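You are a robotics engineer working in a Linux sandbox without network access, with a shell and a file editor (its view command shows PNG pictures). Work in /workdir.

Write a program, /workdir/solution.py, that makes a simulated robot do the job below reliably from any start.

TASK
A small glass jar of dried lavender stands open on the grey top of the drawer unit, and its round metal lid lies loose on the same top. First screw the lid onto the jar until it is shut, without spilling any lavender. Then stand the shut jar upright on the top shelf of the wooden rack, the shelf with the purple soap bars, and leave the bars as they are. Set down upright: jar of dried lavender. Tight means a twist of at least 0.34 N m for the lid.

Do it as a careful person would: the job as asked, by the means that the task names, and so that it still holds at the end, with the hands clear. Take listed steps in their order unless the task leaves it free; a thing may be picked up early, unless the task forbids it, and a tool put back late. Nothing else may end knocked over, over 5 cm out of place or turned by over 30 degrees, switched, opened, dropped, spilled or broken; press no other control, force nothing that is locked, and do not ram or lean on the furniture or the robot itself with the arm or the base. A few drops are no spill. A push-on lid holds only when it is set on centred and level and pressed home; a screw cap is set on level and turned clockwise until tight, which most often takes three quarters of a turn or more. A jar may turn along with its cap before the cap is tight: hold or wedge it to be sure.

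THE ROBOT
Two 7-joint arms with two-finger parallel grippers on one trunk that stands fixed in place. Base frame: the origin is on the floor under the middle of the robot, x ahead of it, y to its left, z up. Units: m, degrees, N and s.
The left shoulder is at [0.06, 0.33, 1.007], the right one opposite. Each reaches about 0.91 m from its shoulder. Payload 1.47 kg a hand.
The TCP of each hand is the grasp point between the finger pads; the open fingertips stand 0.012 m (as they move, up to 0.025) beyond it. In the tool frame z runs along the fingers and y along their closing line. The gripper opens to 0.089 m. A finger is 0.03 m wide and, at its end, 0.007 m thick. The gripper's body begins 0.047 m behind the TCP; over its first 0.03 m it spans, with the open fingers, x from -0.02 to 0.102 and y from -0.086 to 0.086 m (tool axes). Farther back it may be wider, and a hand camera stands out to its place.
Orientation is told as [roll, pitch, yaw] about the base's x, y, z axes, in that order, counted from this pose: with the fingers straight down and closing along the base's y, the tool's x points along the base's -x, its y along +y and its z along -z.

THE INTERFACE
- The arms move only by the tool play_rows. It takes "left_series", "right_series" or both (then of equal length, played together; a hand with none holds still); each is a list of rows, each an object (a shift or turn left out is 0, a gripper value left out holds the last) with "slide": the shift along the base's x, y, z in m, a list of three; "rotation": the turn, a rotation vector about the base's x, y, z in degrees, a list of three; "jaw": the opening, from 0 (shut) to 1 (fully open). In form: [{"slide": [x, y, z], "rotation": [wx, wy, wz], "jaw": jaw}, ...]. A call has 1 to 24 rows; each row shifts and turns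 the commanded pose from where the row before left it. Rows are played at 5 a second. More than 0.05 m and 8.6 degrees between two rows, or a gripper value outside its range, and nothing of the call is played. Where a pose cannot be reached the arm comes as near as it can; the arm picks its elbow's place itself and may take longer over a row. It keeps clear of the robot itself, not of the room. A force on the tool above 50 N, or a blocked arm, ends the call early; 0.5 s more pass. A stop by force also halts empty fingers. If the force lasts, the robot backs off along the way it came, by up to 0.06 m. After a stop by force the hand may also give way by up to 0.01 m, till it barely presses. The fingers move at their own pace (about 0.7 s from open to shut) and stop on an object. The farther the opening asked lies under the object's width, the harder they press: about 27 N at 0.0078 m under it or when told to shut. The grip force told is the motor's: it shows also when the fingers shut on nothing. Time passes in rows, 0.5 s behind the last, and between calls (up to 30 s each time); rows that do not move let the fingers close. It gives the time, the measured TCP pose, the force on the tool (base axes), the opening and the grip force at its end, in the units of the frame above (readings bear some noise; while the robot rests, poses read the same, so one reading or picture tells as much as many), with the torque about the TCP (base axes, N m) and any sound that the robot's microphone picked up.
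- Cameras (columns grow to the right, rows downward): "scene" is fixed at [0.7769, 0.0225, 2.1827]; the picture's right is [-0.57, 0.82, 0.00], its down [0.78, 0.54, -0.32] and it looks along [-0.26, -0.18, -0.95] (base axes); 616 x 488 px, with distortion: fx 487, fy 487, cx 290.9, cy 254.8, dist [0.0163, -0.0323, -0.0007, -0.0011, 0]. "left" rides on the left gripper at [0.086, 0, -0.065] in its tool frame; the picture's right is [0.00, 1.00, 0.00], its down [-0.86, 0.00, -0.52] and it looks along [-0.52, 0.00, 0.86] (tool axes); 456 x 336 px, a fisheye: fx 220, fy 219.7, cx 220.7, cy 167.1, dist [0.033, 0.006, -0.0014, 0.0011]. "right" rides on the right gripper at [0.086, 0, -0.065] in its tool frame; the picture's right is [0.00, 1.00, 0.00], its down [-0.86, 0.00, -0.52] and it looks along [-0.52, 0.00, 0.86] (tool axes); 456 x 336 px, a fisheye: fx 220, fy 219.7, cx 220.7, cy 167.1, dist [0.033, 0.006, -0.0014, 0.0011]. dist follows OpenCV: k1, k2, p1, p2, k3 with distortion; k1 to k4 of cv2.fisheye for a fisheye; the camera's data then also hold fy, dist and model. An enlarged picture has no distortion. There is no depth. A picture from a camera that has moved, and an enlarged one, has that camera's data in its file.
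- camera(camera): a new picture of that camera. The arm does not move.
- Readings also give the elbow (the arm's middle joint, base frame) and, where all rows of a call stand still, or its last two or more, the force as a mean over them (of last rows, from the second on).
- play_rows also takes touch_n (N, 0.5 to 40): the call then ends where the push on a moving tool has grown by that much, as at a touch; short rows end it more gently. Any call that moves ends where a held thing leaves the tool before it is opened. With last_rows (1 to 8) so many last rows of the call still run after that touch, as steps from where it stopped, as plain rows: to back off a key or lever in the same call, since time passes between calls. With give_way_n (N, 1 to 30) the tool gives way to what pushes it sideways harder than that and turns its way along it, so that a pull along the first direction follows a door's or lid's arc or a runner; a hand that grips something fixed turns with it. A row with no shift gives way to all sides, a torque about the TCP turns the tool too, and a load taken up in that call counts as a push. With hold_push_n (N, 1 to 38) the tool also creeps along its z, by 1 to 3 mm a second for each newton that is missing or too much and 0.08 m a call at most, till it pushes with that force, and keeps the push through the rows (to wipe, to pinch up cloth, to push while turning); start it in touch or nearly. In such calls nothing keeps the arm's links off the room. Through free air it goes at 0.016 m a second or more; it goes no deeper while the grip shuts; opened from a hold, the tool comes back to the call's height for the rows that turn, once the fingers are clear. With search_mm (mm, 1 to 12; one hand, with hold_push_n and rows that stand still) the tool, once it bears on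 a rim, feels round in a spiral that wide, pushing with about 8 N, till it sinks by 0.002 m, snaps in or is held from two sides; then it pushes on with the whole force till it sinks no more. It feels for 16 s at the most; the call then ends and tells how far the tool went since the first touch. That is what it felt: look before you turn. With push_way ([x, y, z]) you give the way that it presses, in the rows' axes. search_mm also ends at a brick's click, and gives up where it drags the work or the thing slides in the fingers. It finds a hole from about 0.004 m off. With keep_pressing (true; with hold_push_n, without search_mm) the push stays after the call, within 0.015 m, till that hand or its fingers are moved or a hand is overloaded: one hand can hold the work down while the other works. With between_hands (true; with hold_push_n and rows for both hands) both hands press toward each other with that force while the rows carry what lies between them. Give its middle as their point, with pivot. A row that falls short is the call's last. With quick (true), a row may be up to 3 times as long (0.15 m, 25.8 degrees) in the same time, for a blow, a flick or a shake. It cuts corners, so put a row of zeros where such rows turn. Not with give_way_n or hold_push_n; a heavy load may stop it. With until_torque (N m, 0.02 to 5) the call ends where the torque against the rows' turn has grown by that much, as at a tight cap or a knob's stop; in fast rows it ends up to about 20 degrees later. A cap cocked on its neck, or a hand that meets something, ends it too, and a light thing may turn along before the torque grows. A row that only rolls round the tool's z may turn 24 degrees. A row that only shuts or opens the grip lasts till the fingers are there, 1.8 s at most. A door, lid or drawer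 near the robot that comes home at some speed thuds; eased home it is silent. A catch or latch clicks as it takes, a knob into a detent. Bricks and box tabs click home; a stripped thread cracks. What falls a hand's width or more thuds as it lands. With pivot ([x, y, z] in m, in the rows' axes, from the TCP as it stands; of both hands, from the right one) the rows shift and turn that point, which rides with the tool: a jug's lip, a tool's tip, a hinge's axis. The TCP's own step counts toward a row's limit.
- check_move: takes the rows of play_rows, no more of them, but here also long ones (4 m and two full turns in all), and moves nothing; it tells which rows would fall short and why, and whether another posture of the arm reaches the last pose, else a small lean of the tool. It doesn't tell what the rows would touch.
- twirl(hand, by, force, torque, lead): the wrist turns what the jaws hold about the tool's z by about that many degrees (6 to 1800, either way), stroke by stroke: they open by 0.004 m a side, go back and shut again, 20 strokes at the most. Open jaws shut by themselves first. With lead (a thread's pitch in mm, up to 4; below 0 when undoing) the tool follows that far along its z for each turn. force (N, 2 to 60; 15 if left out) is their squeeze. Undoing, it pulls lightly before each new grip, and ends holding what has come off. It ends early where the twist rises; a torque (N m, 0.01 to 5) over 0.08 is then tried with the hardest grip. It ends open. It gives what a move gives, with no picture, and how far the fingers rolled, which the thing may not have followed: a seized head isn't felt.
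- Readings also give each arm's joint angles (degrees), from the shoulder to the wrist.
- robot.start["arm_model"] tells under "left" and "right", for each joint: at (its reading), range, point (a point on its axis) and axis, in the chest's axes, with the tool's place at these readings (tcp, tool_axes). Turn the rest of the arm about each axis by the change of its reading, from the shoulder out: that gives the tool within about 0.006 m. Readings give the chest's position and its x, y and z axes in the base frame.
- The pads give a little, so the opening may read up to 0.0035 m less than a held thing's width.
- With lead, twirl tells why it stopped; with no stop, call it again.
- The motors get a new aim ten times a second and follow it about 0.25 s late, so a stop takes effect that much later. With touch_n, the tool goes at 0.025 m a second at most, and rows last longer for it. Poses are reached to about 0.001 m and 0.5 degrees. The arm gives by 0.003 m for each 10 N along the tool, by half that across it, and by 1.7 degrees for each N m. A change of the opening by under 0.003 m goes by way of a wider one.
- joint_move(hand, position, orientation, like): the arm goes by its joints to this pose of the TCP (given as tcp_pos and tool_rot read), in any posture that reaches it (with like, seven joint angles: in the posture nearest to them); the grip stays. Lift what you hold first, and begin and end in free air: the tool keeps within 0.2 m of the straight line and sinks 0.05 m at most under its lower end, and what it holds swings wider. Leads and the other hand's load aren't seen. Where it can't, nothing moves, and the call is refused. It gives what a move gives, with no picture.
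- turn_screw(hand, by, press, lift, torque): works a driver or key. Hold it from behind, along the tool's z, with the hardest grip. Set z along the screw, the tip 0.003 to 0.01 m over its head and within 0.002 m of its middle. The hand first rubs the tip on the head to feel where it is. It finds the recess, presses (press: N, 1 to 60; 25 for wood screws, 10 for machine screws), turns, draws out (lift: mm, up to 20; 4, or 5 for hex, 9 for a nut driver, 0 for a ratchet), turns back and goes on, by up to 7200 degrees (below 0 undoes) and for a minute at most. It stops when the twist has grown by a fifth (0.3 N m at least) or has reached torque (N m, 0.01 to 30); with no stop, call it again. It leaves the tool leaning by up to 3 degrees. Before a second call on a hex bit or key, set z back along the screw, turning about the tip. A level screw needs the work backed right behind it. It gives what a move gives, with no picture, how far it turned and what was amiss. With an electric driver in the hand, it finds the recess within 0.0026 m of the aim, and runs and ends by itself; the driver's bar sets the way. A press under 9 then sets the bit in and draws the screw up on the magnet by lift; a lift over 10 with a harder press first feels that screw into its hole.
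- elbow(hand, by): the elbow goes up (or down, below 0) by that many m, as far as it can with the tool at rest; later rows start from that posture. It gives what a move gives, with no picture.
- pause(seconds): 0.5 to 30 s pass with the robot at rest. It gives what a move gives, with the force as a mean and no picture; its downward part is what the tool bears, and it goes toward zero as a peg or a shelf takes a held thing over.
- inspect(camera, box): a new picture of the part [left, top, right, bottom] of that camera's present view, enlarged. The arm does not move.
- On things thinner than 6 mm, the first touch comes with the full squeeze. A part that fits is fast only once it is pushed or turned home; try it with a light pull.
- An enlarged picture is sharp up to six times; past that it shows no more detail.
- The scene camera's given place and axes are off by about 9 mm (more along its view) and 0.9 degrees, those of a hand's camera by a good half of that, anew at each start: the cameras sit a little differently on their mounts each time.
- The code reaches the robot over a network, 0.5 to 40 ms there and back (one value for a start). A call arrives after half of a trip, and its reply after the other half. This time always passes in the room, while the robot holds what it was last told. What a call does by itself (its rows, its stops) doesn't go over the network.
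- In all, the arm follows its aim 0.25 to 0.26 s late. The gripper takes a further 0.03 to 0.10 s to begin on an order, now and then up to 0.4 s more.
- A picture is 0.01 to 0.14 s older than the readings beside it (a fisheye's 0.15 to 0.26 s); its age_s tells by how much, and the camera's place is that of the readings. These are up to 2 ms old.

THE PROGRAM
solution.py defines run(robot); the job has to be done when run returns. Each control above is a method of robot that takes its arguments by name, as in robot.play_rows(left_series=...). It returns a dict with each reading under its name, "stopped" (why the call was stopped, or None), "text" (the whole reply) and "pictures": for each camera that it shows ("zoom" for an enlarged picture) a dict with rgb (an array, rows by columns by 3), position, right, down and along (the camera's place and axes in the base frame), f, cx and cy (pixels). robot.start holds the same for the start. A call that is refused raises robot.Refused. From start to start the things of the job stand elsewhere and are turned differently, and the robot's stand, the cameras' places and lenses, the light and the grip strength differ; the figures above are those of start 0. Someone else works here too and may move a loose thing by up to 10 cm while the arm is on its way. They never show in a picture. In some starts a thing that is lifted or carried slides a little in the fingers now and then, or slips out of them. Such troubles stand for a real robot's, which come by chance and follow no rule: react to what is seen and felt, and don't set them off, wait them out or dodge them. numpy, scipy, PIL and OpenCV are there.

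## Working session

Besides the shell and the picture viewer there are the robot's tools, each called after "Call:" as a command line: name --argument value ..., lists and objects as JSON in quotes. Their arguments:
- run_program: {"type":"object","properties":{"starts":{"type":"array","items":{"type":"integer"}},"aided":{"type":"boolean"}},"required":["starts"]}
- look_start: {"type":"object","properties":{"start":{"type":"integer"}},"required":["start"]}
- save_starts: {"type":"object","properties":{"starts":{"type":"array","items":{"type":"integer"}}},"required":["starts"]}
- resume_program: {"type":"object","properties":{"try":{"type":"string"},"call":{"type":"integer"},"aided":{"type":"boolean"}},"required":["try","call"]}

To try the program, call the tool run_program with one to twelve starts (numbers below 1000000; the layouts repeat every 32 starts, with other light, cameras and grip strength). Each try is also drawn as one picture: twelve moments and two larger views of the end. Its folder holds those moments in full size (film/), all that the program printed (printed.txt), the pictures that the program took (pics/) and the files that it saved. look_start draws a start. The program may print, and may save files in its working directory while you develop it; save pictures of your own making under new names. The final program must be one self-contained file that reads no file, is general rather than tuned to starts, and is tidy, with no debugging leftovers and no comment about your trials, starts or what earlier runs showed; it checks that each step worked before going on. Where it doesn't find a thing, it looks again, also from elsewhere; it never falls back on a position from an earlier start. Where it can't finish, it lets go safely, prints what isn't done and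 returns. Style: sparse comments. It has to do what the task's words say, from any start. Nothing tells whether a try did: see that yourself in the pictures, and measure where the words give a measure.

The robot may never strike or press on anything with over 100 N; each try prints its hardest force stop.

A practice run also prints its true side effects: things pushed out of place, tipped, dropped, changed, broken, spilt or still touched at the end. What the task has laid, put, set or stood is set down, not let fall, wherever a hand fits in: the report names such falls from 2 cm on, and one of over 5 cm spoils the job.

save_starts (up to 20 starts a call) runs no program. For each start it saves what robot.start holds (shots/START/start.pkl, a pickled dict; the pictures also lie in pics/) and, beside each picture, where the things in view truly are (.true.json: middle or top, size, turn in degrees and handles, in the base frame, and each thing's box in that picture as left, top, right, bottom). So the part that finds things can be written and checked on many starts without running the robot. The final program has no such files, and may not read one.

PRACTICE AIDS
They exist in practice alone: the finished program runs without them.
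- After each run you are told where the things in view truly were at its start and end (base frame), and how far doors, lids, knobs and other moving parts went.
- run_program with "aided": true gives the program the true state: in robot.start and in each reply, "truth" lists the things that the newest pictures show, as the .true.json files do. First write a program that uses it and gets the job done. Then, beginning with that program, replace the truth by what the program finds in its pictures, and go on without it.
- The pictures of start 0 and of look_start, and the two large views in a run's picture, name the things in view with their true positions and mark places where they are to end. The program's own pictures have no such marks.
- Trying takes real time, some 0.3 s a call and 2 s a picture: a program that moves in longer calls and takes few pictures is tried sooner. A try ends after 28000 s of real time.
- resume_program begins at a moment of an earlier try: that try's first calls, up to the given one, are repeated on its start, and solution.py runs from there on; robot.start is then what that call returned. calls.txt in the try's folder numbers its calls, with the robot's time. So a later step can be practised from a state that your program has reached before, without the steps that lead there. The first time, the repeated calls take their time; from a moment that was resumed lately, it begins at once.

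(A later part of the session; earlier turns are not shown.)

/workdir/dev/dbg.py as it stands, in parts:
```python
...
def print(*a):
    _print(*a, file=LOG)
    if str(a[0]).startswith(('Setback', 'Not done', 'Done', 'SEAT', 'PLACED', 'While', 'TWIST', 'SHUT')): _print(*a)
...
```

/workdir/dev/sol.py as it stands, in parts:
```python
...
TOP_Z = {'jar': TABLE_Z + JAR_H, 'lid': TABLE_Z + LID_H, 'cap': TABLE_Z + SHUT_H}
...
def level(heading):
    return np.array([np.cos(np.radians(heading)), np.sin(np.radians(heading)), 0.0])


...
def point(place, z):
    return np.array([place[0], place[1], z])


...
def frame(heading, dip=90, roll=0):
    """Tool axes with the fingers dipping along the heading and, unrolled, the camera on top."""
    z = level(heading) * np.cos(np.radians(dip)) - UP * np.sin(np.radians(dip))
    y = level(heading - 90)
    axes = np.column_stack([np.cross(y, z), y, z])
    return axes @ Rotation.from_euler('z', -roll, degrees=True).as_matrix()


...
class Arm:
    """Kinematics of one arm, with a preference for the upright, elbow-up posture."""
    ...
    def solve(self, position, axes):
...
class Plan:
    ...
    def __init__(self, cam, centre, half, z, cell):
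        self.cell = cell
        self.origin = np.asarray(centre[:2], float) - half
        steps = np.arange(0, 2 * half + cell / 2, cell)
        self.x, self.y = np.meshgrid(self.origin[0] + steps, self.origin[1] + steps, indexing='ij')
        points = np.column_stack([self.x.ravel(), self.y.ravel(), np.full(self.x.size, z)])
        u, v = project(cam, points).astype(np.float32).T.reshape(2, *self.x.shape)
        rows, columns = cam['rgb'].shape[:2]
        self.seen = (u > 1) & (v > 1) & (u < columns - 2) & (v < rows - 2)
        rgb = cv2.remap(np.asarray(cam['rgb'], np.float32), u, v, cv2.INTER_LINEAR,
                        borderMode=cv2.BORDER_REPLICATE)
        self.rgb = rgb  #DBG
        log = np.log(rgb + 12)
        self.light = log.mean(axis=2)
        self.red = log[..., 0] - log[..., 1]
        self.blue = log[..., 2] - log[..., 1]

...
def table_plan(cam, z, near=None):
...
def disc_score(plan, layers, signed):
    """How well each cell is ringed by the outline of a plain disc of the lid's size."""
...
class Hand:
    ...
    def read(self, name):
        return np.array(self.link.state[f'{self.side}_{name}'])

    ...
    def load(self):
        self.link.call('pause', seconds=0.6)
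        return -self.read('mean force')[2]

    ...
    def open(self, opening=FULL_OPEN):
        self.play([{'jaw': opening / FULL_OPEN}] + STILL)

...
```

```bash
cd /workdir/dev; cat > v_cap.py <<'E'
import pickle,sys,glob,numpy as np
src=open('sol.py').read()
src='\n'.join(l for l in src.split('\n') if '#DBG' not in l or 'self.rgb' in l)
exec(src)
from PIL import Image
ims=[]
for n,i in ((197,34),(215,28),(216,33)):
    S=pickle.load(open(f'/workdir/runs/024_start{n}/spots.pkl','rb'))
    kind,cam,near,tr=S[i]
    plan=table_plan(cam,TOP_Z['cap'],near)
    sc=disc_score(plan,[plan.light,2*plan.blue],signed=False)
    a=np.clip(plan.rgb,0,255).astype(np.uint8)
    b=np.repeat(np.clip(sc/0.1*255,0,255).astype(np.uint8)[...,None],3,2)
    ims.append(np.vstack([a[::-1,::-1],b[::-1,::-1]]))
Image.fromarray(np.hstack(ims)).resize((1800,1200),Image.LANCZOS).save('t.png')
E
python v_cap.py
```

```text
(no output)
```

View /workdir/dev/t.png

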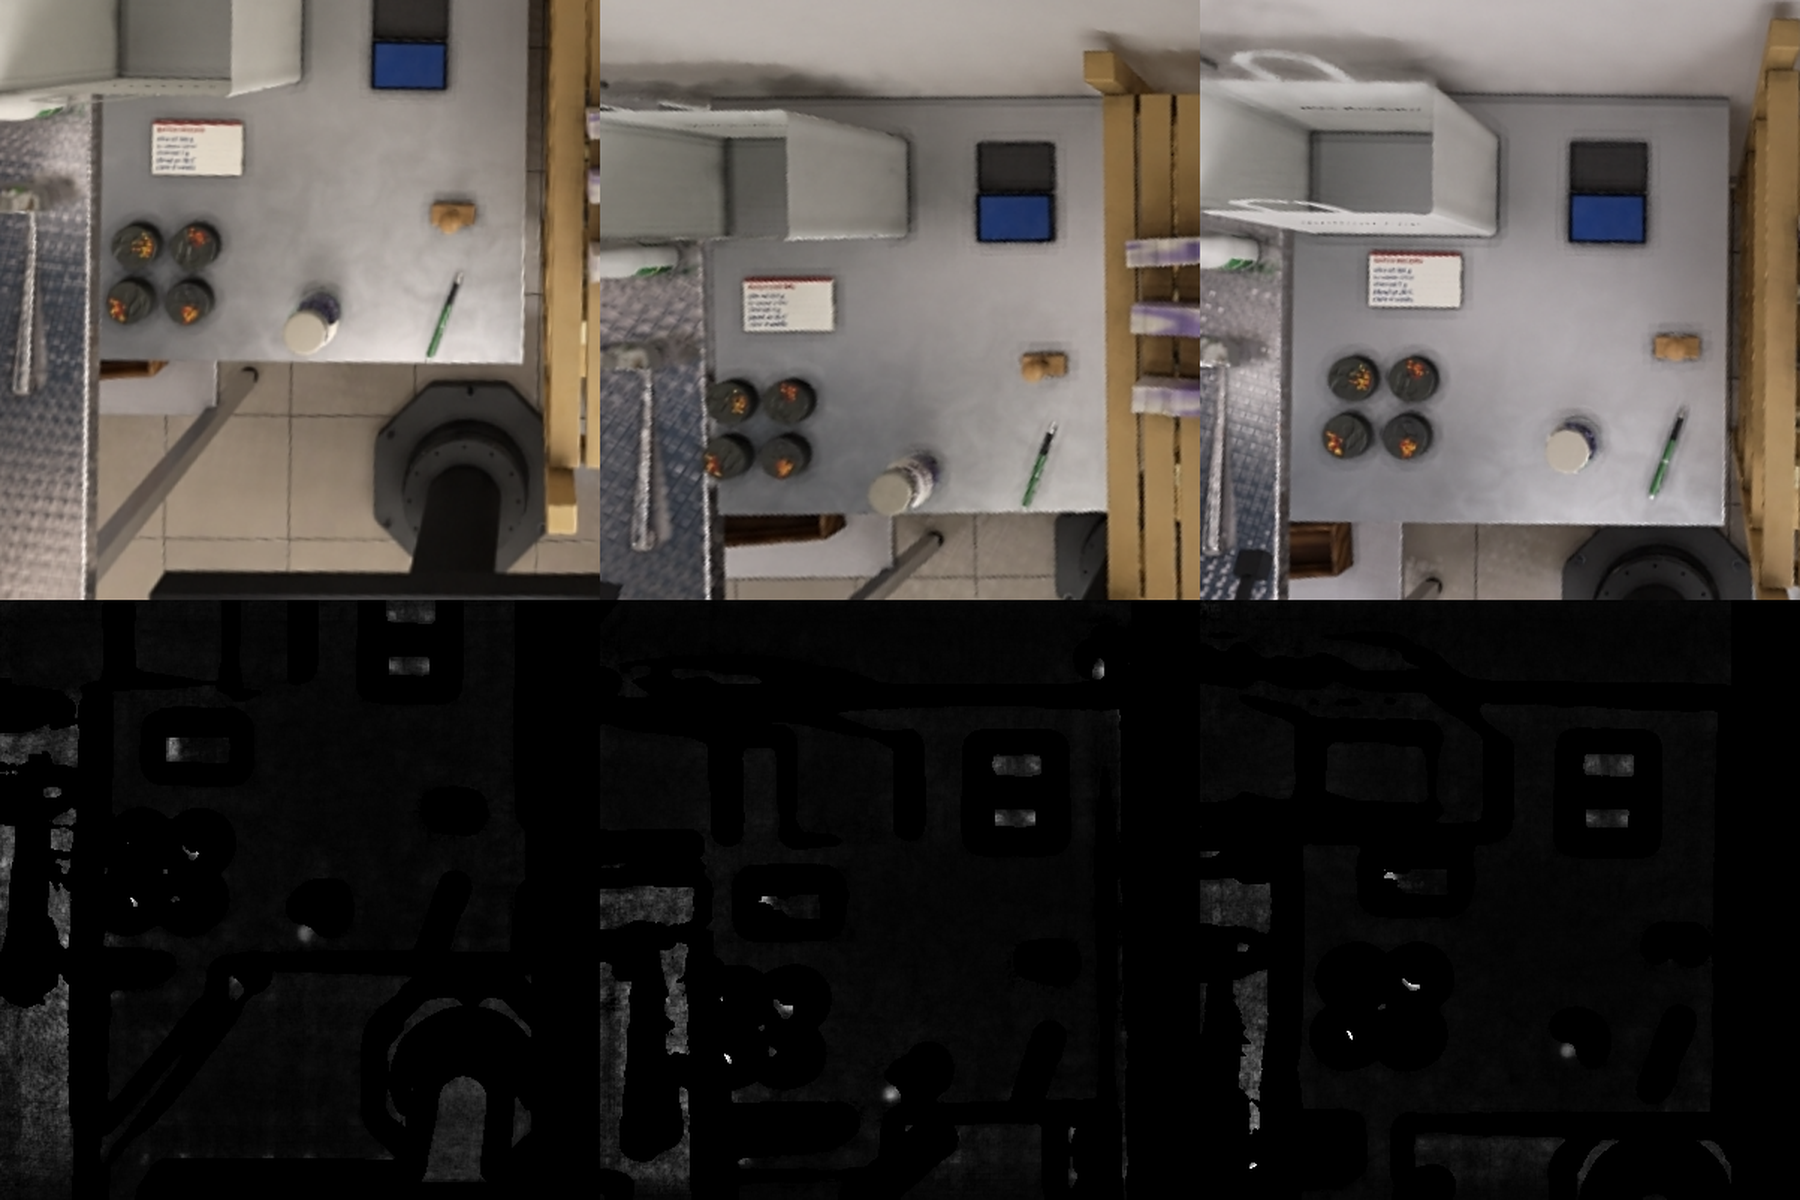

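```bash
cd /workdir; python - <<'E'
import json,glob,numpy as np
for s in range(32):
    f=glob.glob(f'shots/{s}/pics/*scene*.true.json')[0]
    T=json.load(open(f))
    T=T if isinstance(T,list) else T.get('things',T)
    d={t['name']:t for t in T}
    j=[t for n,t in d.items() if n.startswith('jar')][0]; l=[t for n,t in d.items() if n.startswith('lid')][0]
    print(s,j['centre'],l['centre'])
print([ (n,t['centre']) for n,t in d.items()])
E
grep -h "   fit" runs/02[1-4]*/log.txt | awk '{print $2, $NF}' | sort | awk '{a[$1]=a[$1]" "$2} END{for(k in a) print k, a[k]}' | cut -c1-300
```

```text
jar  0.75 0.79 0.8 0.81 0.82 0.82 0.83 0.84 0.84 0.84 0.84 0.85 0.85 0.85 0.85 0.85 0.85 0.85 0.85 0.85 0.86 0.86 0.86 0.86 0.86 0.86 0.86 0.87 0.87 0.87 0.87 0.87 0.87 0.87 0.87 0.87 0.87 0.87 0.87 0.87 0.87 0.87 0.87 0.88 0.88 0.88 0.88 0.88 0.88 0.88 0.88 0.88 0.88 0.88 0.88 0.88 0.88 0.88 0.88 0
cap  0.63 0.67 0.68 0.68 0.69 0.69 0.89 0.9 0.9 0.9 0.9 0.9 0.9 0.91 0.91 0.91 0.91 0.91 0.91 0.91 0.91 0.91 0.91 0.92 0.92 0.92 0.92 0.92 0.92 0.92 0.93 0.93 0.93 0.94 0.94 0.94 0.94 0.94 0.94 0.95 0.95 0.95 0.96 0.96 0.96 0.97
lid  0.34 0.4 0.41 0.41 0.41 0.42 0.43 0.43 0.44 0.78 0.78 0.81 0.81 0.82 0.83 0.83 0.84 0.84 0.86 0.86 0.86 0.87 0.87 0.87 0.87 0.89 0.9 0.9 0.91 0.97 0.97 0.98 0.98 0.98 0.98 0.98 0.98 0.98 0.98 0.98 0.98 0.98 0.98 0.98 0.98 0.98 0.98 0.98 0.98 0.98 0.98 0.98 0.98 0.98 0.98 0.98 0.98 0.98 0.98 0.9Traceback (most recent call last):
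  File "<stdin>", line 7, in <module>
IndexError: list index out of range
```

```bash
cd /workdir; python - <<'E'
import json,glob,numpy as np
for s in range(32):
    f=glob.glob(f'shots/{s}/pics/*scene*.true.json')[0]
    T=json.load(open(f))
    T=T if isinstance(T,list) else T.get('things',T)
    d={t['name']:t for t in T}
    j=[t['centre'] for n,t in d.items() if n.startswith('jar')]; l=[t['centre'] for n,t in d.items() if n.startswith('lid')]
    print(s,j,l)
print([ (n,t['centre']) for n,t in d.items()])
E
grep "   fit lid" runs/02[1-4]*/log.txt | awk '$NF<0.95{print $1,$NF}' | sort | uniq -c | head -40
```

```text
0 [[0.732, 0.11, 0.946]] []
1 [[0.66, 0.133, 0.946]] []
2 [[0.682, 0.088, 0.946]] []
3 [[0.496, 0.211, 0.946]] []
4 [[0.502, 0.199, 0.946]] []
5 [[0.626, 0.233, 0.946]] []
6 [[0.728, 0.07, 0.946]] []
7 [[0.668, 0.167, 0.946]] []
8 [[0.669, 0.128, 0.946]] []
9 [[0.451, 0.181, 0.946]] []
10 [[0.502, 0.13, 0.946]] []
11 [[0.508, 0.181, 0.946]] []
12 [[0.445, 0.111, 0.946]] []
13 [[0.664, 0.182, 0.946]] []
14 [[0.548, 0.209, 0.946]] []
15 [[0.635, 0.196, 0.946]] []
16 [[0.752, 0.156, 0.946]] []
17 [[0.623, 0.094, 0.946]] []
18 [[0.485, 0.079, 0.946]] []
19 [[0.488, 0.072, 0.946]] []
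20 [[0.486, 0.1, 0.946]] []
21 [[0.529, 0.226, 0.946]] []
22 [[0.433, 0.103, 0.946]] []
23 [[0.672, 0.138, 0.946]] []
24 [[0.494, 0.139, 0.946]] []
25 [[0.51, 0.153, 0.946]] []
26 [[0.435, 0.122, 0.946]] []
27 [[0.716, 0.19, 0.946]] []
28 [[0.503, 0.147, 0.946]] []
29 [[0.709, 0.155, 0.946]] []
30 [[0.702, 0.103, 0.946]] []
31 [[0.632, 0.127, 0.946]] []
      1 runs/021_start194/log.txt: 0.81
      1 runs/021_start196/log.txt: 0.9
      1 runs/021_start198/log.txt: 0.86
      1 runs/021_start199/log.txt: 0.9
      1 runs/021_start200/log.txt: 0.83
      1 runs/021_start203/log.txt: 0.91
      1 runs/021_start204/log.txt: 0.87
      1 runs/021_start205/log.txt: 0.78
      1 runs/023_start193/log.txt: 0.89
      1 runs/023_start195/log.txt: 0.83
      1 runs/023_start202/log.txt: 0.86
      1 runs/023_start206/log.txt: 0.84
      1 runs/023_start207/log.txt: 0.84
      1 runs/023_start208/log.txt: 0.82
      1 runs/023_start209/log.txt: 0.87
      1 runs/023_start210/log.txt: 0.87
      1 runs/023_start211/log.txt: 0.34
      1 runs/023_start211/log.txt: 0.4
      3 runs/023_start211/log.txt: 0.41
      1 runs/023_start211/log.txt: 0.42
      2 runs/023_start211/log.txt: 0.43
      1 runs/023_start211/log.txt: 0.44
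      1 runs/023_start211/log.txt: 0.86
      1 runs/023_start212/log.txt: 0.81
      1 runs/023_start213/log.txt: 0.87
      1 runs/023_start214/log.txt: 0.78Traceback (most recent call last):
  File "<stdin>", line 9, in <module>
KeyError: 'centre'
```

```bash
cd /workdir; python - <<'E'
import json,glob,numpy as np
for s in range(32):
    f=glob.glob(f'shots/{s}/pics/*scene*.true.json')[0]
    T=json.load(open(f))
    T=T if isinstance(T,list) else T.get('things',T)
    if s==0: print([t['name'] for t in T])
    print(s,[(t['name'][:8],t.get('centre')) for t in T if 'lid' in t['name'] or 'stamp' in t['name'] or 'pen' in t['name']])
E
grep -B3 -A3 "   fit lid" runs/021_start205/log.txt | tail -30
```

```text
['jar of lavender', 'top shelf of the curing rack', 'lavender soap bar', 'lavender soap bar', 'charcoal swirl soap bar', 'charcoal swirl soap bar', 'charcoal swirl soap bar', 'charcoal swirl soap bar', 'lavender soap bar', 'round charcoal soap', 'round charcoal soap', 'charcoal swirl soap bar', 'round charcoal soap', 'round charcoal soap', 'lavender soap bar', 'lavender soap bar']
0 []
1 []
2 []
3 []
4 []
5 []
6 []
7 []
8 []
9 []
10 []
11 []
12 []
13 []
14 []
15 []
16 []
17 []
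18 []
19 []
20 []
21 []
22 []
23 []
24 []
25 []
26 []
27 []
28 []
29 []
30 []
31 []
17 p l 19.3 [0.4939, 0.1068, 1.0417] [0.1, 0.0, 153.2] [ 13   2  14 103   0  76   1] w 0.0887 0.0 [0.27, 0.16, -0.01] [0.0, 0.0, -0.01]
   spot_lid [0.5663 0.0758] 0.142
   fit lid [0.5663 0.0758] [0.5661 0.0765] 0.0269 0.99
      T jar [0.664, 0.182, 0.946] yaw -138.0 tilt 0 [0.9, 0.993]
      T lid [0.57, 0.07, 0.907] yaw -90.0 tilt 0 [0.9, 0.915]
calibrate [569.7959  69.506    6.4447   4.488 ] [ 0.0333  0.0341 -0.0002  0.0483 -0.0331 -0.0823]
--
   spot_lid [0.574 0.07 ] 0.141
56 p l 70.5 [0.5017, 0.1134, 1.0412] [0.1, 0.0, 153.2] [ 14   3  12 102   0  76   0] w 0.0886 0.0 [-0.27, 0.07, -0.03] [0.01, 0.0, 0.0]
   spot_lid [0.57 0.07] 0.123
   fit lid [0.57 0.07] [0.5704 0.0698] 0.0269 0.98
      T jar [0.447, 0.197, 0.946] yaw -142.0 tilt 0 [0.9, 0.993]
      T lid [0.57, 0.07, 0.907] yaw -90.0 tilt 0 [0.9, 0.915]
   spot_jar [0.464 0.184] 0.766
--
calibrate [447.2407 196.5176   0.3191  -0.0614] [ 0.1065 -0.1212  0.1603 -0.0106 -0.2667  0.1318]
76 p l 89.2 [0.4974, 0.1125, 1.0421] [0.3, -0.1, 153.1] [ 16   2  11 102   0  76   0] w 0.0886 0.1 [0.31, -0.24, 0.24] [-0.01, 0.01, 0.0]
   spot_lid [0.5704 0.0698] 0.125
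   fit lid [0.5704 0.0698] [0.5699 0.0701] 0.0269 0.98
      T jar [0.447, 0.197, 0.946] yaw -142.0 tilt 0 [0.9, 0.993]
      T lid [0.57, 0.07, 0.907] yaw -90.0 tilt 0 [0.9, 0.915]
79 p l 90.8 [0.5713, 0.0702, 1.0368] [-0.2, 0.0, 168.1] [19 20 10 80 -4 80 17] w 0.0784 0.0 [0.18, -0.08, 0.15] [-0.01, 0.01, 0.02]
--
164 p l 215.5 [0.4449, 0.1976, 1.0399] [0.1, -0.1, -91.0] [ -2 -15  19 120   5  74 104] w 0.0787 0.1 [-0.12, -0.15, 0.2] [-0.01, 0.0, 0.02]
165 p l 219.2 [0.3692, 0.227, 1.1225] [0.1, 0.3, 160.8] [ 15 -28   2 118   1  90  -2] w 0.0787 0.1 [0.02, -0.24, -0.02] [-0.01, 0.0, 0.0]
   spot_lid [0.4454 0.1952] 0.051
   fit lid [0.4454 0.1952] [0.446  0.1966] 0.0267 0.78
      T jar [0.446, 0.197, 0.947] yaw -142.0 tilt 0 [0.9, 0.993]
      T lid [0.446, 0.197, 0.989] yaw 74.0 tilt 0 [0.982, 0.997]
SHUT -1.4
```

```bash
cd /workdir; for d in runs/02[013]*; do grep -m1 "T lid" $d/log.txt; done | awk '{print $3,$4}'; python - <<'E'
import json,glob
T=json.load(open(glob.glob('/workdir/shots/3/pics/*scene*.true.json')[0]))
print(T if isinstance(T,list) and 0 else json.dumps(T)[:1200])
E
cat dev/sg.py
```

```text
[0.57, -0.01,
[0.77, 0.064,
[0.57, 0.06,
[0.57, 0.084,
[0.57, 0.076,
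[0.57, 0.087,
[0.57, 0.077,
[0.57, 0.082,
[0.62, 0.045,
[0.57, 0.004,
[0.57, 0.07,
[0.57, 0.067,
[0.646, 0.03,
[0.599, 0.03,
[0.62, 0.056,
[0.57, 0.083,
[0.57, 0.074,
[0.57, -0.006,
[0.604, 0.03,
[0.62, 0.006,
[0.57, -0.014,
[0.67, 0.085,
[0.57, 0.071,
{"time_s": 0.0, "things": [{"name": "jar of lavender", "centre": [0.496, 0.211, 0.946], "size": [0.068, 0.068, 0.093], "yaw": -81.0, "tilt": 0, "foot_top_z": [0.9, 0.993], "box": [377, 415, 413, 449]}, {"name": "top shelf of the curing rack", "top": [0.74, -0.325, 1.25], "size": [0.28, 0.5], "yaw": -90.0}, {"name": "lavender soap bar", "centre": [0.552, -0.36, 1.281], "size": [0.085, 0.028, 0.061], "yaw": -95.0, "tilt": 0, "foot_top_z": [1.25, 1.311], "box": [252, 122, 280, 177]}, {"name": "lavender soap bar", "centre": [0.623, -0.361, 1.281], "size": [0.085, 0.028, 0.061], "yaw": -90.0, "tilt": 0, "foot_top_z": [1.25, 1.311], "box": [214, 133, 247, 189]}, {"name": "charcoal swirl soap bar", "centre": [0.556, -0.358, 1.031], "size": [0.085, 0.026, 0.061], "yaw": -91.0, "tilt": 0, "foot_top_z": [1.0, 1.061], "box": [259, 193, 280, 216]}, {"name": "charcoal swirl soap bar", "centre": [0.55, -0.247, 1.031], "size": [0.085, 0.029, 0.061], "yaw": -92.0, "tilt": 0, "foot_top_z": [1.0, 1.061], "box": [278, 226, 304, 268]}, {"name": "charcoal swirl soap bar", "centre": [0.63, -0.36, 1.031], "size": [0.085, 0.027, 0.061], "yaw": -85.0, "tilt": 0, "foot_top_z": [1.0, 1.061], "box": [229, 204
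import pickle
from sol import *
st=pickle.load(open('../shots/0/start.pkl','rb')); arm=Arm(st,'right'); sh=arm.points[0]
for dip in (35,20):
    print('dip',dip,' r=',np.arange(0.5,0.84,0.04).round(2))
    for z in (1.36,1.28,1.2,1.14,1.08,1.02,0.964):
        row=[]
        for r in np.arange(0.5,0.84,0.04):
            q=arm.solve(point(sh+r*level(45),z),frame(45,dip)); row.append('   --  ' if q is None else '%3d,%3d'%(q[1],q[5]))
        print(z,'\t',' | '.join(row))
```

```bash
cd /workdir/dev; cat > sg.py <<'E'
import pickle
exec('\n'.join(l for l in open('sol.py').read().split('\n') if '#DBG' not in l))
st=pickle.load(open('../shots/0/start.pkl','rb')); arm=Arm(st,'right'); sh=arm.points[0]
print(np.degrees(arm.limits).round())
R=np.arange(0.42,0.84,0.04)
for dip in (35,8,50,70):
    print('dip',dip,' r=',R.round(2))
    for z in (1.36,1.28,1.2,1.14,1.08,1.02,0.964):
        row=[]
        for r in R:
            q=arm.solve(point(sh+r*level(45),z),frame(45,dip)); row.append('   --  ' if q is None else '%3d,%3d'%(q[1],q[5]))
        print(z,'\t',' | '.join(row))
E
python sg.py; cd ..; for d in runs/02[134]*; do echo $d $(grep -E "^[0-9]+ [jp] r" $d/log.txt | python -c "
import sys,re,math
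best=(99,)
for l in sys.stdin:
    m=re.findall(r'\[([^\]]*)\]',l); q=[int(v) for v in m[2].split()]
    h=math.hypot(q[1],q[5]); 
    if h<best[0]: best=(round(h),l.split()[0],l.split()[1],m[0],q, l.split(' w ')[1][:11])
print(best)"); done
```

```text
[[-175.  175.]
 [-116.  118.]
 [-175.  175.]
 [  -3.  181.]
 [-175.  175.]
 [ -95.  178.]
 [-175.  175.]]
dip 35  r= [0.42 0.46 0.5  0.54 0.58 0.62 0.66 0.7  0.74 0.78 0.82]
1.36 	 -37, 50 | -30, 48 | -23, 46 | -15, 45 |  -8, 44 |   0, 45 |   8, 47 |  20, 52 |    --   |    --   |    --  
1.28 	 -43, 39 | -35, 35 | -27, 33 | -20, 31 | -12, 31 |  -4, 31 |   3, 32 |  11, 34 |  21, 38 |  36, 46 |    --  
1.2 	 -46, 27 | -37, 23 | -29, 20 | -21, 19 | -13, 18 |  -5, 18 |   2, 19 |  10, 21 |  18, 24 |  28, 28 |  41, 36
1.14 	 -46, 17 | -36, 13 | -27, 10 | -19,  8 | -11,  8 |  -3,  8 |   3,  9 |  11, 11 |  19, 14 |  27, 18 |  38, 24
1.08 	 -43,  6 | -32,  1 | -23,  0 | -15, -1 |  -7, -2 |   0, -1 |   7,  0 |  14,  2 |  21,  5 |  29,  9 |  39, 15
1.02 	 -36, -7 | -25,-11 | -16,-13 |  -8,-13 |  -1,-12 |   5,-11 |  12, -9 |  19, -6 |  26, -2 |  33,  1 |  41,  7
0.964 	 -23,-23 | -14,-25 |  -6,-25 |   0,-24 |   6,-22 |  12,-20 |  18,-17 |  24,-13 |  31, -9 |  38, -5 |  46,  0
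dip 8  r= [0.42 0.46 0.5  0.54 0.58 0.62 0.66 0.7  0.74 0.78 0.82]
1.36 	 -46,  7 | -38,  3 | -30,  0 | -22, -1 | -15, -2 |  -7, -2 |   0, -1 |   8,  0 |  17,  3 |  27,  7 |  44, 18
1.28 	 -48, -4 | -39, -9 | -30,-12 | -22,-14 | -14,-15 |  -6,-15 |   1,-14 |   8,-12 |  16,-10 |  25, -6 |  36,  0
1.2 	 -46,-19 | -35,-24 | -25,-27 | -17,-28 |  -9,-29 |  -1,-28 |   5,-27 |  12,-25 |  20,-22 |  27,-18 |  36,-13
1.14 	 -38,-33 | -27,-37 | -18,-39 | -10,-40 |  -2,-40 |   4,-38 |  10,-36 |  17,-33 |  24,-30 |  31,-26 |  39,-21
1.08 	 -24,-51 | -15,-53 |  -7,-53 |   0,-52 |   5,-51 |  11,-48 |  17,-45 |  23,-42 |  30,-38 |  36,-33 |  44,-28
1.02 	  -4,-72 |   1,-70 |   6,-67 |  11,-64 |  16,-61 |  21,-58 |  26,-54 |  31,-50 |  37,-45 |  43,-40 |  50,-34
0.964 	  16,-89 |  18,-84 |  20,-79 |  23,-75 |  27,-70 |  31,-65 |  35,-61 |  39,-56 |  44,-51 |  50,-45 |  57,-39
dip 50  r= [0.42 0.46 0.5  0.54 0.58 0.62 0.66 0.7  0.74 0.78 0.82]
1.36 	 -25, 73 | -19, 71 | -11, 71 |  -3, 71 |   5, 73 |  17, 77 |    --   |    --   |    --   |    --   |    --  
1.28 	 -33, 60 | -26, 58 | -19, 57 | -11, 56 |  -3, 56 |   4, 58 |  14, 61 |  26, 67 |    --   |    --   |    --  
1.2 	 -38, 48 | -30, 46 | -22, 44 | -15, 43 |  -7, 43 |   0, 43 |   8, 45 |  17, 48 |  28, 54 |    --   |    --  
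1.14 	 -39, 39 | -31, 36 | -23, 34 | -15, 33 |  -7, 33 |   0, 34 |   7, 35 |  16, 38 |  25, 42 |  37, 49 |    --  
1.08 	 -39, 29 | -30, 26 | -21, 24 | -13, 23 |  -5, 23 |   1, 24 |   9, 26 |  16, 28 |  25, 32 |  35, 37 |  49, 47
1.02 	 -35, 18 | -26, 15 | -17, 13 |  -9, 12 |  -2, 13 |   5, 14 |  12, 16 |  19, 19 |  27, 23 |  36, 28 |  47, 36
0.964 	 -28,  5 | -19,  3 | -11,  2 |  -3,  2 |   3,  4 |  10,  6 |  16,  8 |  23, 11 |  30, 16 |  39, 21 |  49, 28
dip 70  r= [0.42 0.46 0.5  0.54 0.58 0.62 0.66 0.7  0.74 0.78 0.82]
1.36 	  -4,105 |   6,108 |    --   |    --   |    --   |    --   |    --   |    --   |    --   |    --   |    --  
1.28 	 -16, 88 |  -9, 88 |  -1, 89 |   8, 91 |  20, 96 |    --   |    --   |    --   |    --   |    --   |    --  
1.2 	 -23, 75 | -16, 74 |  -8, 74 |   0, 74 |   8, 76 |  18, 80 |  33, 88 |    --   |    --   |    --   |    --  
1.14 	 -26, 65 | -18, 64 | -11, 64 |  -3, 64 |   4, 65 |  13, 68 |  23, 72 |  38, 81 |    --   |    --   |    --  
1.08 	 -27, 56 | -19, 54 | -11, 54 |  -3, 54 |   4, 55 |  12, 57 |  20, 61 |  31, 66 |  50, 79 |    --   |    --  
1.02 	 -25, 46 | -17, 44 |  -9, 44 |  -2, 44 |   5, 46 |  13, 48 |  21, 51 |  30, 56 |  41, 63 |    --   |    --  
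0.964 	 -22, 35 | -14, 34 |  -6, 34 |   0, 35 |   8, 37 |  15, 39 |  23, 43 |  31, 47 |  41, 53 |  58, 66 |    --  
runs/021_start194 (4, '130', 'p', '0.4511, 0.157, 1.0643', [57, 2, -6, 127, -2, -4, 2], '0.0656 28.1')
runs/021_start196 (6, '132', 'j', '0.4487, 0.1598, 1.1226', [56, -2, -4, 121, 0, 6, -1], '0.0655 28.2')
runs/021_start198 (4, '138', 'p', '0.4436, 0.1545, 1.065', [55, 1, -2, 128, 6, -4, -5], '0.0658 24.3')
runs/021_start199 (5, '126', 'p', '0.4496, 0.1698, 1.0641', [49, 4, 3, 125, 1, -3, -1], '0.0675 27.8')
runs/021_start200 (4, '144', 'p', '0.4503, 0.1455, 1.0638', [47, 0, 4, 129, 3, -4, -2], '0.066 27.9 ')
runs/021_start203 (9, '132', 'j', '0.5023, 0.1389, 1.1381', [48, 1, -2, 115, 1, 9, -1], '0.0671 25.0')
runs/021_start204 (7, '152', 'p', '0.4461, 0.1082, 1.0643', [49, -5, 0, 135, 0, -5, 0], '0.0675 26.6')
runs/021_start205 (6, '175', 'j', '0.4486, 0.1587, 1.1242', [53, -2, -1, 121, 1, 6, -1], '0.0654 27.1')
runs/023_start193 (4, '168', 'p', '0.4481, 0.1473, 1.064', [52, 0, -1, 129, 0, -4, 0], '0.0658 20.4')
runs/023_start195 (8, '135', 'j', '0.5058, 0.153, 1.1228', [48, 4, -1, 114, 1, 7, -1], '0.0663 27.7')
runs/023_start202 (6, '142', 'p', '0.4443, 0.1251, 1.0646', [50, -3, 0, 133, 3, -5, -2], '0.0673 28.0')
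runs/023_start206 (9, '135', 'j', '0.4998, 0.1687, 1.123', [50, 6, -2, 112, 0, 7, 0], '0.0664 27.6')
runs/023_start207 (5, '160', 'j', '0.4524, 0.1598, 1.1226', [55, -2, -4, 121, -1, 5, 1], '0.0674 27.0')
runs/023_start208 (4, '135', 'p', '0.4517, 0.1513, 1.0627', [53, 2, -2, 128, 0, -4, 0], '0.065 23.0 ')
runs/023_start209 (9, '133', 'p', '0.4473, 0.0858, 1.064', [46, -8, 1, 138, 1, -5, -1], '0.0675 21.1')
runs/023_start210 (5, '150', 'p', '0.492, 0.0969, 1.063', [40, -1, 5, 130, 5, -5, -4], '0.0669 28.1')
runs/023_start211 (7, '145', 'p', '0.4925, 0.077, 1.0506', [42, -2, 1, 134, -1, -7, 1], '0.0 21.0 [-')
runs/023_start212 (8, '143', 'p', '0.4475, 0.1, 1.0652', [49, -6, -2, 136, -1, -5, 0], '0.0654 21.8')
runs/023_start213 (8, '94', 'j', '0.4593, 0.1294, 1.0921', [49, -2, 0, 131, 4, -8, -3], '0.0889 0.1 ')
runs/023_start214 (5, '132', 'p', '0.4441, 0.139, 1.0626', [45, -1, 5, 131, 0, -5, 0], '0.0665 27.7')
runs/024_start197 (10, '286', 'j', '0.5548, 0.1289, 1.0933', [43, 9, -1, 116, 0, -5, 1], '0.0888 0.0 ')
runs/024_start211 (6, '402', 'p', '0.4923, 0.0759, 1.063', [53, -3, -11, 133, -8, -5, 7], '0.0657 28.0')
runs/024_start215 (6, '324', 'p', '0.4577, 0.1751, 1.0636', [50, 5, 2, 123, 0, -3, 0], '0.0668 27.7')
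runs/024_start216 (5, '312', 'p', '0.4524, 0.128, 1.0637', [46, -2, 5, 131, 8, -5, -7], '0.0675 27.9')
```

```bash
cd /workdir/runs; for d in 025_start197 026_start216 027_start216 028_start197; do echo == $d; ls $d; tail -n 30 $d/printed.txt | cut -c1-220; done
```

```text
== 025_start197
calls.txt
film
film.png
pics
printed.txt
solution.py
494.6 [0.6513, 0.2077, 1.0756] 0.0669 28.5 rel [0.0017, 0.0023, -0.0176] 0 None
495.8 [0.6511, 0.1992, 1.0888] 0.0669 27.5 rel [0.0019, 0.0018, -0.0178] 0 None
496.9 [0.6518, 0.1903, 1.1] 0.0669 28.0 rel [0.0022, 0.0017, -0.018] 0 None
498.9 [0.6509, 0.1815, 1.1125] 0.0 20.5 rel [-0.0259, 0.0865, -0.1785] 90 stopped in row 3 (right hand): the held thing left the tool; the commanded pose is now the measured one
== 026_start216
calls.txt
film
film.png
pics
printed.txt
solution.py
440.8 [0.4259, 0.1511, 1.0654] 0.0676 27.6 [-16.2, 13.5, -0.3] [-0.67, -0.75, -1.45] rel [0.0031, 0.0019, -0.0164] -158.0 1 None False
441.9 [0.4542, 0.127, 1.0652] 0.0 19.9 [3.9, -4.7, 0.5] [0.26, 0.3, 0.52] rel [-0.1622, 0.074, -0.3942] -67.0 151 None False
442.9 [0.4456, 0.1348, 1.0644] 0.0 21.9 [-0.7, 0.8, -1.0] [0.0, -0.02, -0.02] rel [7.0434, -0.6858, -61.0404] -147.0 58 None True
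444.0 [0.4454, 0.1345, 1.0644] 0.0 21.6 [-0.6, -0.3, 0.7] [0.0, 0.02, 0.02] rel [7.0436, -0.6855, -61.0404] -147.0 58 None False
445.0 [0.4454, 0.1345, 1.0644] 0.0 22.4 [0.0, 0.3, 0.1] [0.01, -0.01, -0.02] rel [7.0436, -0.6855, -61.0404] -147.0 58 None False
446.1 [0.4454, 0.1345, 1.0644] 0.0 21.1 [-0.2, 0.1, 0.1] [0.0, 0.0, 0.01] rel [7.0436, -0.6855, -61.0404] -147.0 58 None False
447.1 [0.4454, 0.1345, 1.0644] 0.0 22.4 [-0.5, 0.1, 0.1] [0.0, 0.01, -0.03] rel [7.0436, -0.6855, -61.0404] -147.0 58 None False
== 027_start216
calls.txt
film
film.png
pics
printed.txt
solution.py
440.5 [0.4316, 0.1464, 1.065] [47.6, -1.5, 5.7, 130.9, 8.9, -4.5, -7.9] 0.0676 [-10.9, 9.5, -0.6] [-0.46, -0.52, -1.0] None
441.9 [0.4522, 0.1292, 1.0643] [45.0, -1.6, 5.3, 131.1, 5.1, -4.8, -4.5] 0.0001 [3.9, -2.5, -0.5] [0.12, 0.17, 0.36] None
442.6 [0.4449, 0.1356, 1.066] [45.4, -1.6, 5.8, 131.0, 5.2, -4.6, -4.6] 0.0001 [-1.0, 0.4, 1.0] [-0.04, -0.07, -0.09] stopped in row 1 (right hand): the held thing left the tool; the commanded pose is now the measured on
== 028_start197
calls.txt
film
film.png
pics
printed.txt
solution.py
491.7 [0.658, 0.2231, 0.9492] 0.0666 [-0.8, -0.4, 0.2] [-0.03, -0.03, 0.03] rel [-0.004  -0.0041 -0.0032] -98.0 0 None False
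500.6 [0.6588, 0.1875, 1.0975] 0.0 [-0.3, 0.2, 0.1] [-0.01, 0.04, 0.02] rel [-0.0118  0.0045 -0.1515] -79.0 0 stopped in row 3 (right hand): the held thing left the tool; the commanded pose is now the measured one False
500.6 [0.6588, 0.1875, 1.0975]
```

```bash
cd /workdir; python - <<'E'
import json,glob,re,numpy as np
for d in sorted(glob.glob('runs/0*')):
    try: L=open(d+'/log.txt').read()
    except: continue
    s=int(d.split('start')[1])
    T=json.load(open(glob.glob(f'shots/{s%32}/pics/*scene*.true.json')[0]))['things']
    j=T[0]['centre'] if T[0]['name'].startswith('jar') else None
    m=re.search(r'T jar \[(.*?)\]',L); l=re.search(r'T lid \[(.*?)\]',L)
    p=re.search(r'PLACED (.*)',L)
    print(d[5:],s%32,j,m and m[1],'| lid',l and l[1],'|',p and p[1])
E
```

```text
015_start9 9 [0.451, 0.181, 0.946] None | lid None | None
016_start9 9 [0.451, 0.181, 0.946] 0.451, 0.181, 0.946 | lid 0.57, 0.06, 0.907 | None
017_start9 9 [0.451, 0.181, 0.946] 0.451, 0.181, 0.946 | lid 0.57, 0.06, 0.907 | None
018_start9 9 [0.451, 0.181, 0.946] 0.451, 0.181, 0.946 | lid 0.57, 0.06, 0.907 | None
020_start0 0 [0.732, 0.11, 0.946] 0.732, 0.11, 0.946 | lid 0.57, -0.01, 0.907 | 0.0004 35
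020_start5 5 [0.626, 0.233, 0.946] 0.626, 0.233, 0.946 | lid 0.77, 0.064, 0.907 | -0.0001 35
020_start9 9 [0.451, 0.181, 0.946] 0.451, 0.181, 0.946 | lid 0.57, 0.06, 0.907 | 0.0029 35
021_start194 2 [0.682, 0.088, 0.946] 0.682, 0.088, 0.946 | lid 0.57, 0.084, 0.907 | 0.0003 35
021_start196 4 [0.502, 0.199, 0.946] 0.502, 0.199, 0.946 | lid 0.57, 0.076, 0.907 | 0.0007 35
021_start198 6 [0.728, 0.07, 0.946] 0.728, 0.07, 0.946 | lid 0.57, 0.087, 0.907 | 0.0002 35
021_start199 7 [0.668, 0.167, 0.946] 0.668, 0.167, 0.946 | lid 0.57, 0.077, 0.907 | 0.0007 35
021_start200 8 [0.669, 0.128, 0.946] 0.669, 0.128, 0.946 | lid 0.57, 0.082, 0.907 | 0.0003 35
021_start203 11 [0.508, 0.181, 0.946] 0.508, 0.181, 0.946 | lid 0.62, 0.045, 0.907 | 0.0002 35
021_start204 12 [0.445, 0.111, 0.946] 0.445, 0.111, 0.946 | lid 0.57, 0.004, 0.907 | 0.0001 35
021_start205 13 [0.664, 0.182, 0.946] 0.664, 0.182, 0.946 | lid 0.57, 0.07, 0.907 | 0.015 35
023_start193 1 [0.66, 0.133, 0.946] 0.66, 0.133, 0.946 | lid 0.57, 0.067, 0.907 | 0.012 35
023_start195 3 [0.496, 0.211, 0.946] 0.496, 0.211, 0.946 | lid 0.646, 0.03, 0.907 | -0.0005 35
023_start202 10 [0.502, 0.13, 0.946] 0.502, 0.13, 0.946 | lid 0.599, 0.03, 0.907 | 0.0008 35
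023_start206 14 [0.548, 0.209, 0.946] 0.548, 0.209, 0.946 | lid 0.62, 0.056, 0.907 | 0.0003 35
023_start207 15 [0.635, 0.196, 0.946] 0.635, 0.196, 0.946 | lid 0.57, 0.083, 0.907 | 0.0008 35
023_start208 16 [0.752, 0.156, 0.946] 0.752, 0.156, 0.946 | lid 0.57, 0.074, 0.907 | 0.0014 35
023_start209 17 [0.623, 0.094, 0.946] 0.623, 0.094, 0.946 | lid 0.57, -0.006, 0.907 | 0.0 35
023_start210 18 [0.485, 0.079, 0.946] 0.485, 0.079, 0.946 | lid 0.604, 0.03, 0.907 | -0.0007 35
023_start211 19 [0.488, 0.072, 0.946] 0.488, 0.072, 0.946 | lid 0.62, 0.006, 0.907 | None
023_start212 20 [0.486, 0.1, 0.946] 0.486, 0.1, 0.946 | lid 0.57, -0.014, 0.907 | 0.0 35
023_start213 21 [0.529, 0.226, 0.946] 0.529, 0.226, 0.946 | lid 0.67, 0.085, 0.907 | -0.0004 35
023_start214 22 [0.433, 0.103, 0.946] 0.433, 0.103, 0.946 | lid 0.57, 0.071, 0.907 | 0.0006 35
024_start197 5 [0.626, 0.233, 0.946] 0.626, 0.233, 0.946 | lid 0.77, 0.064, 0.907 | None
024_start211 19 [0.488, 0.072, 0.946] 0.488, 0.072, 0.946 | lid 0.62, 0.006, 0.907 | 0.0124 35
024_start215 23 [0.672, 0.138, 0.946] 0.672, 0.138, 0.946 | lid 0.57, 0.091, 0.907 | None
024_start216 24 [0.494, 0.139, 0.946] 0.494, 0.139, 0.946 | lid 0.604, 0.03, 0.907 | -0.0001 35
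```

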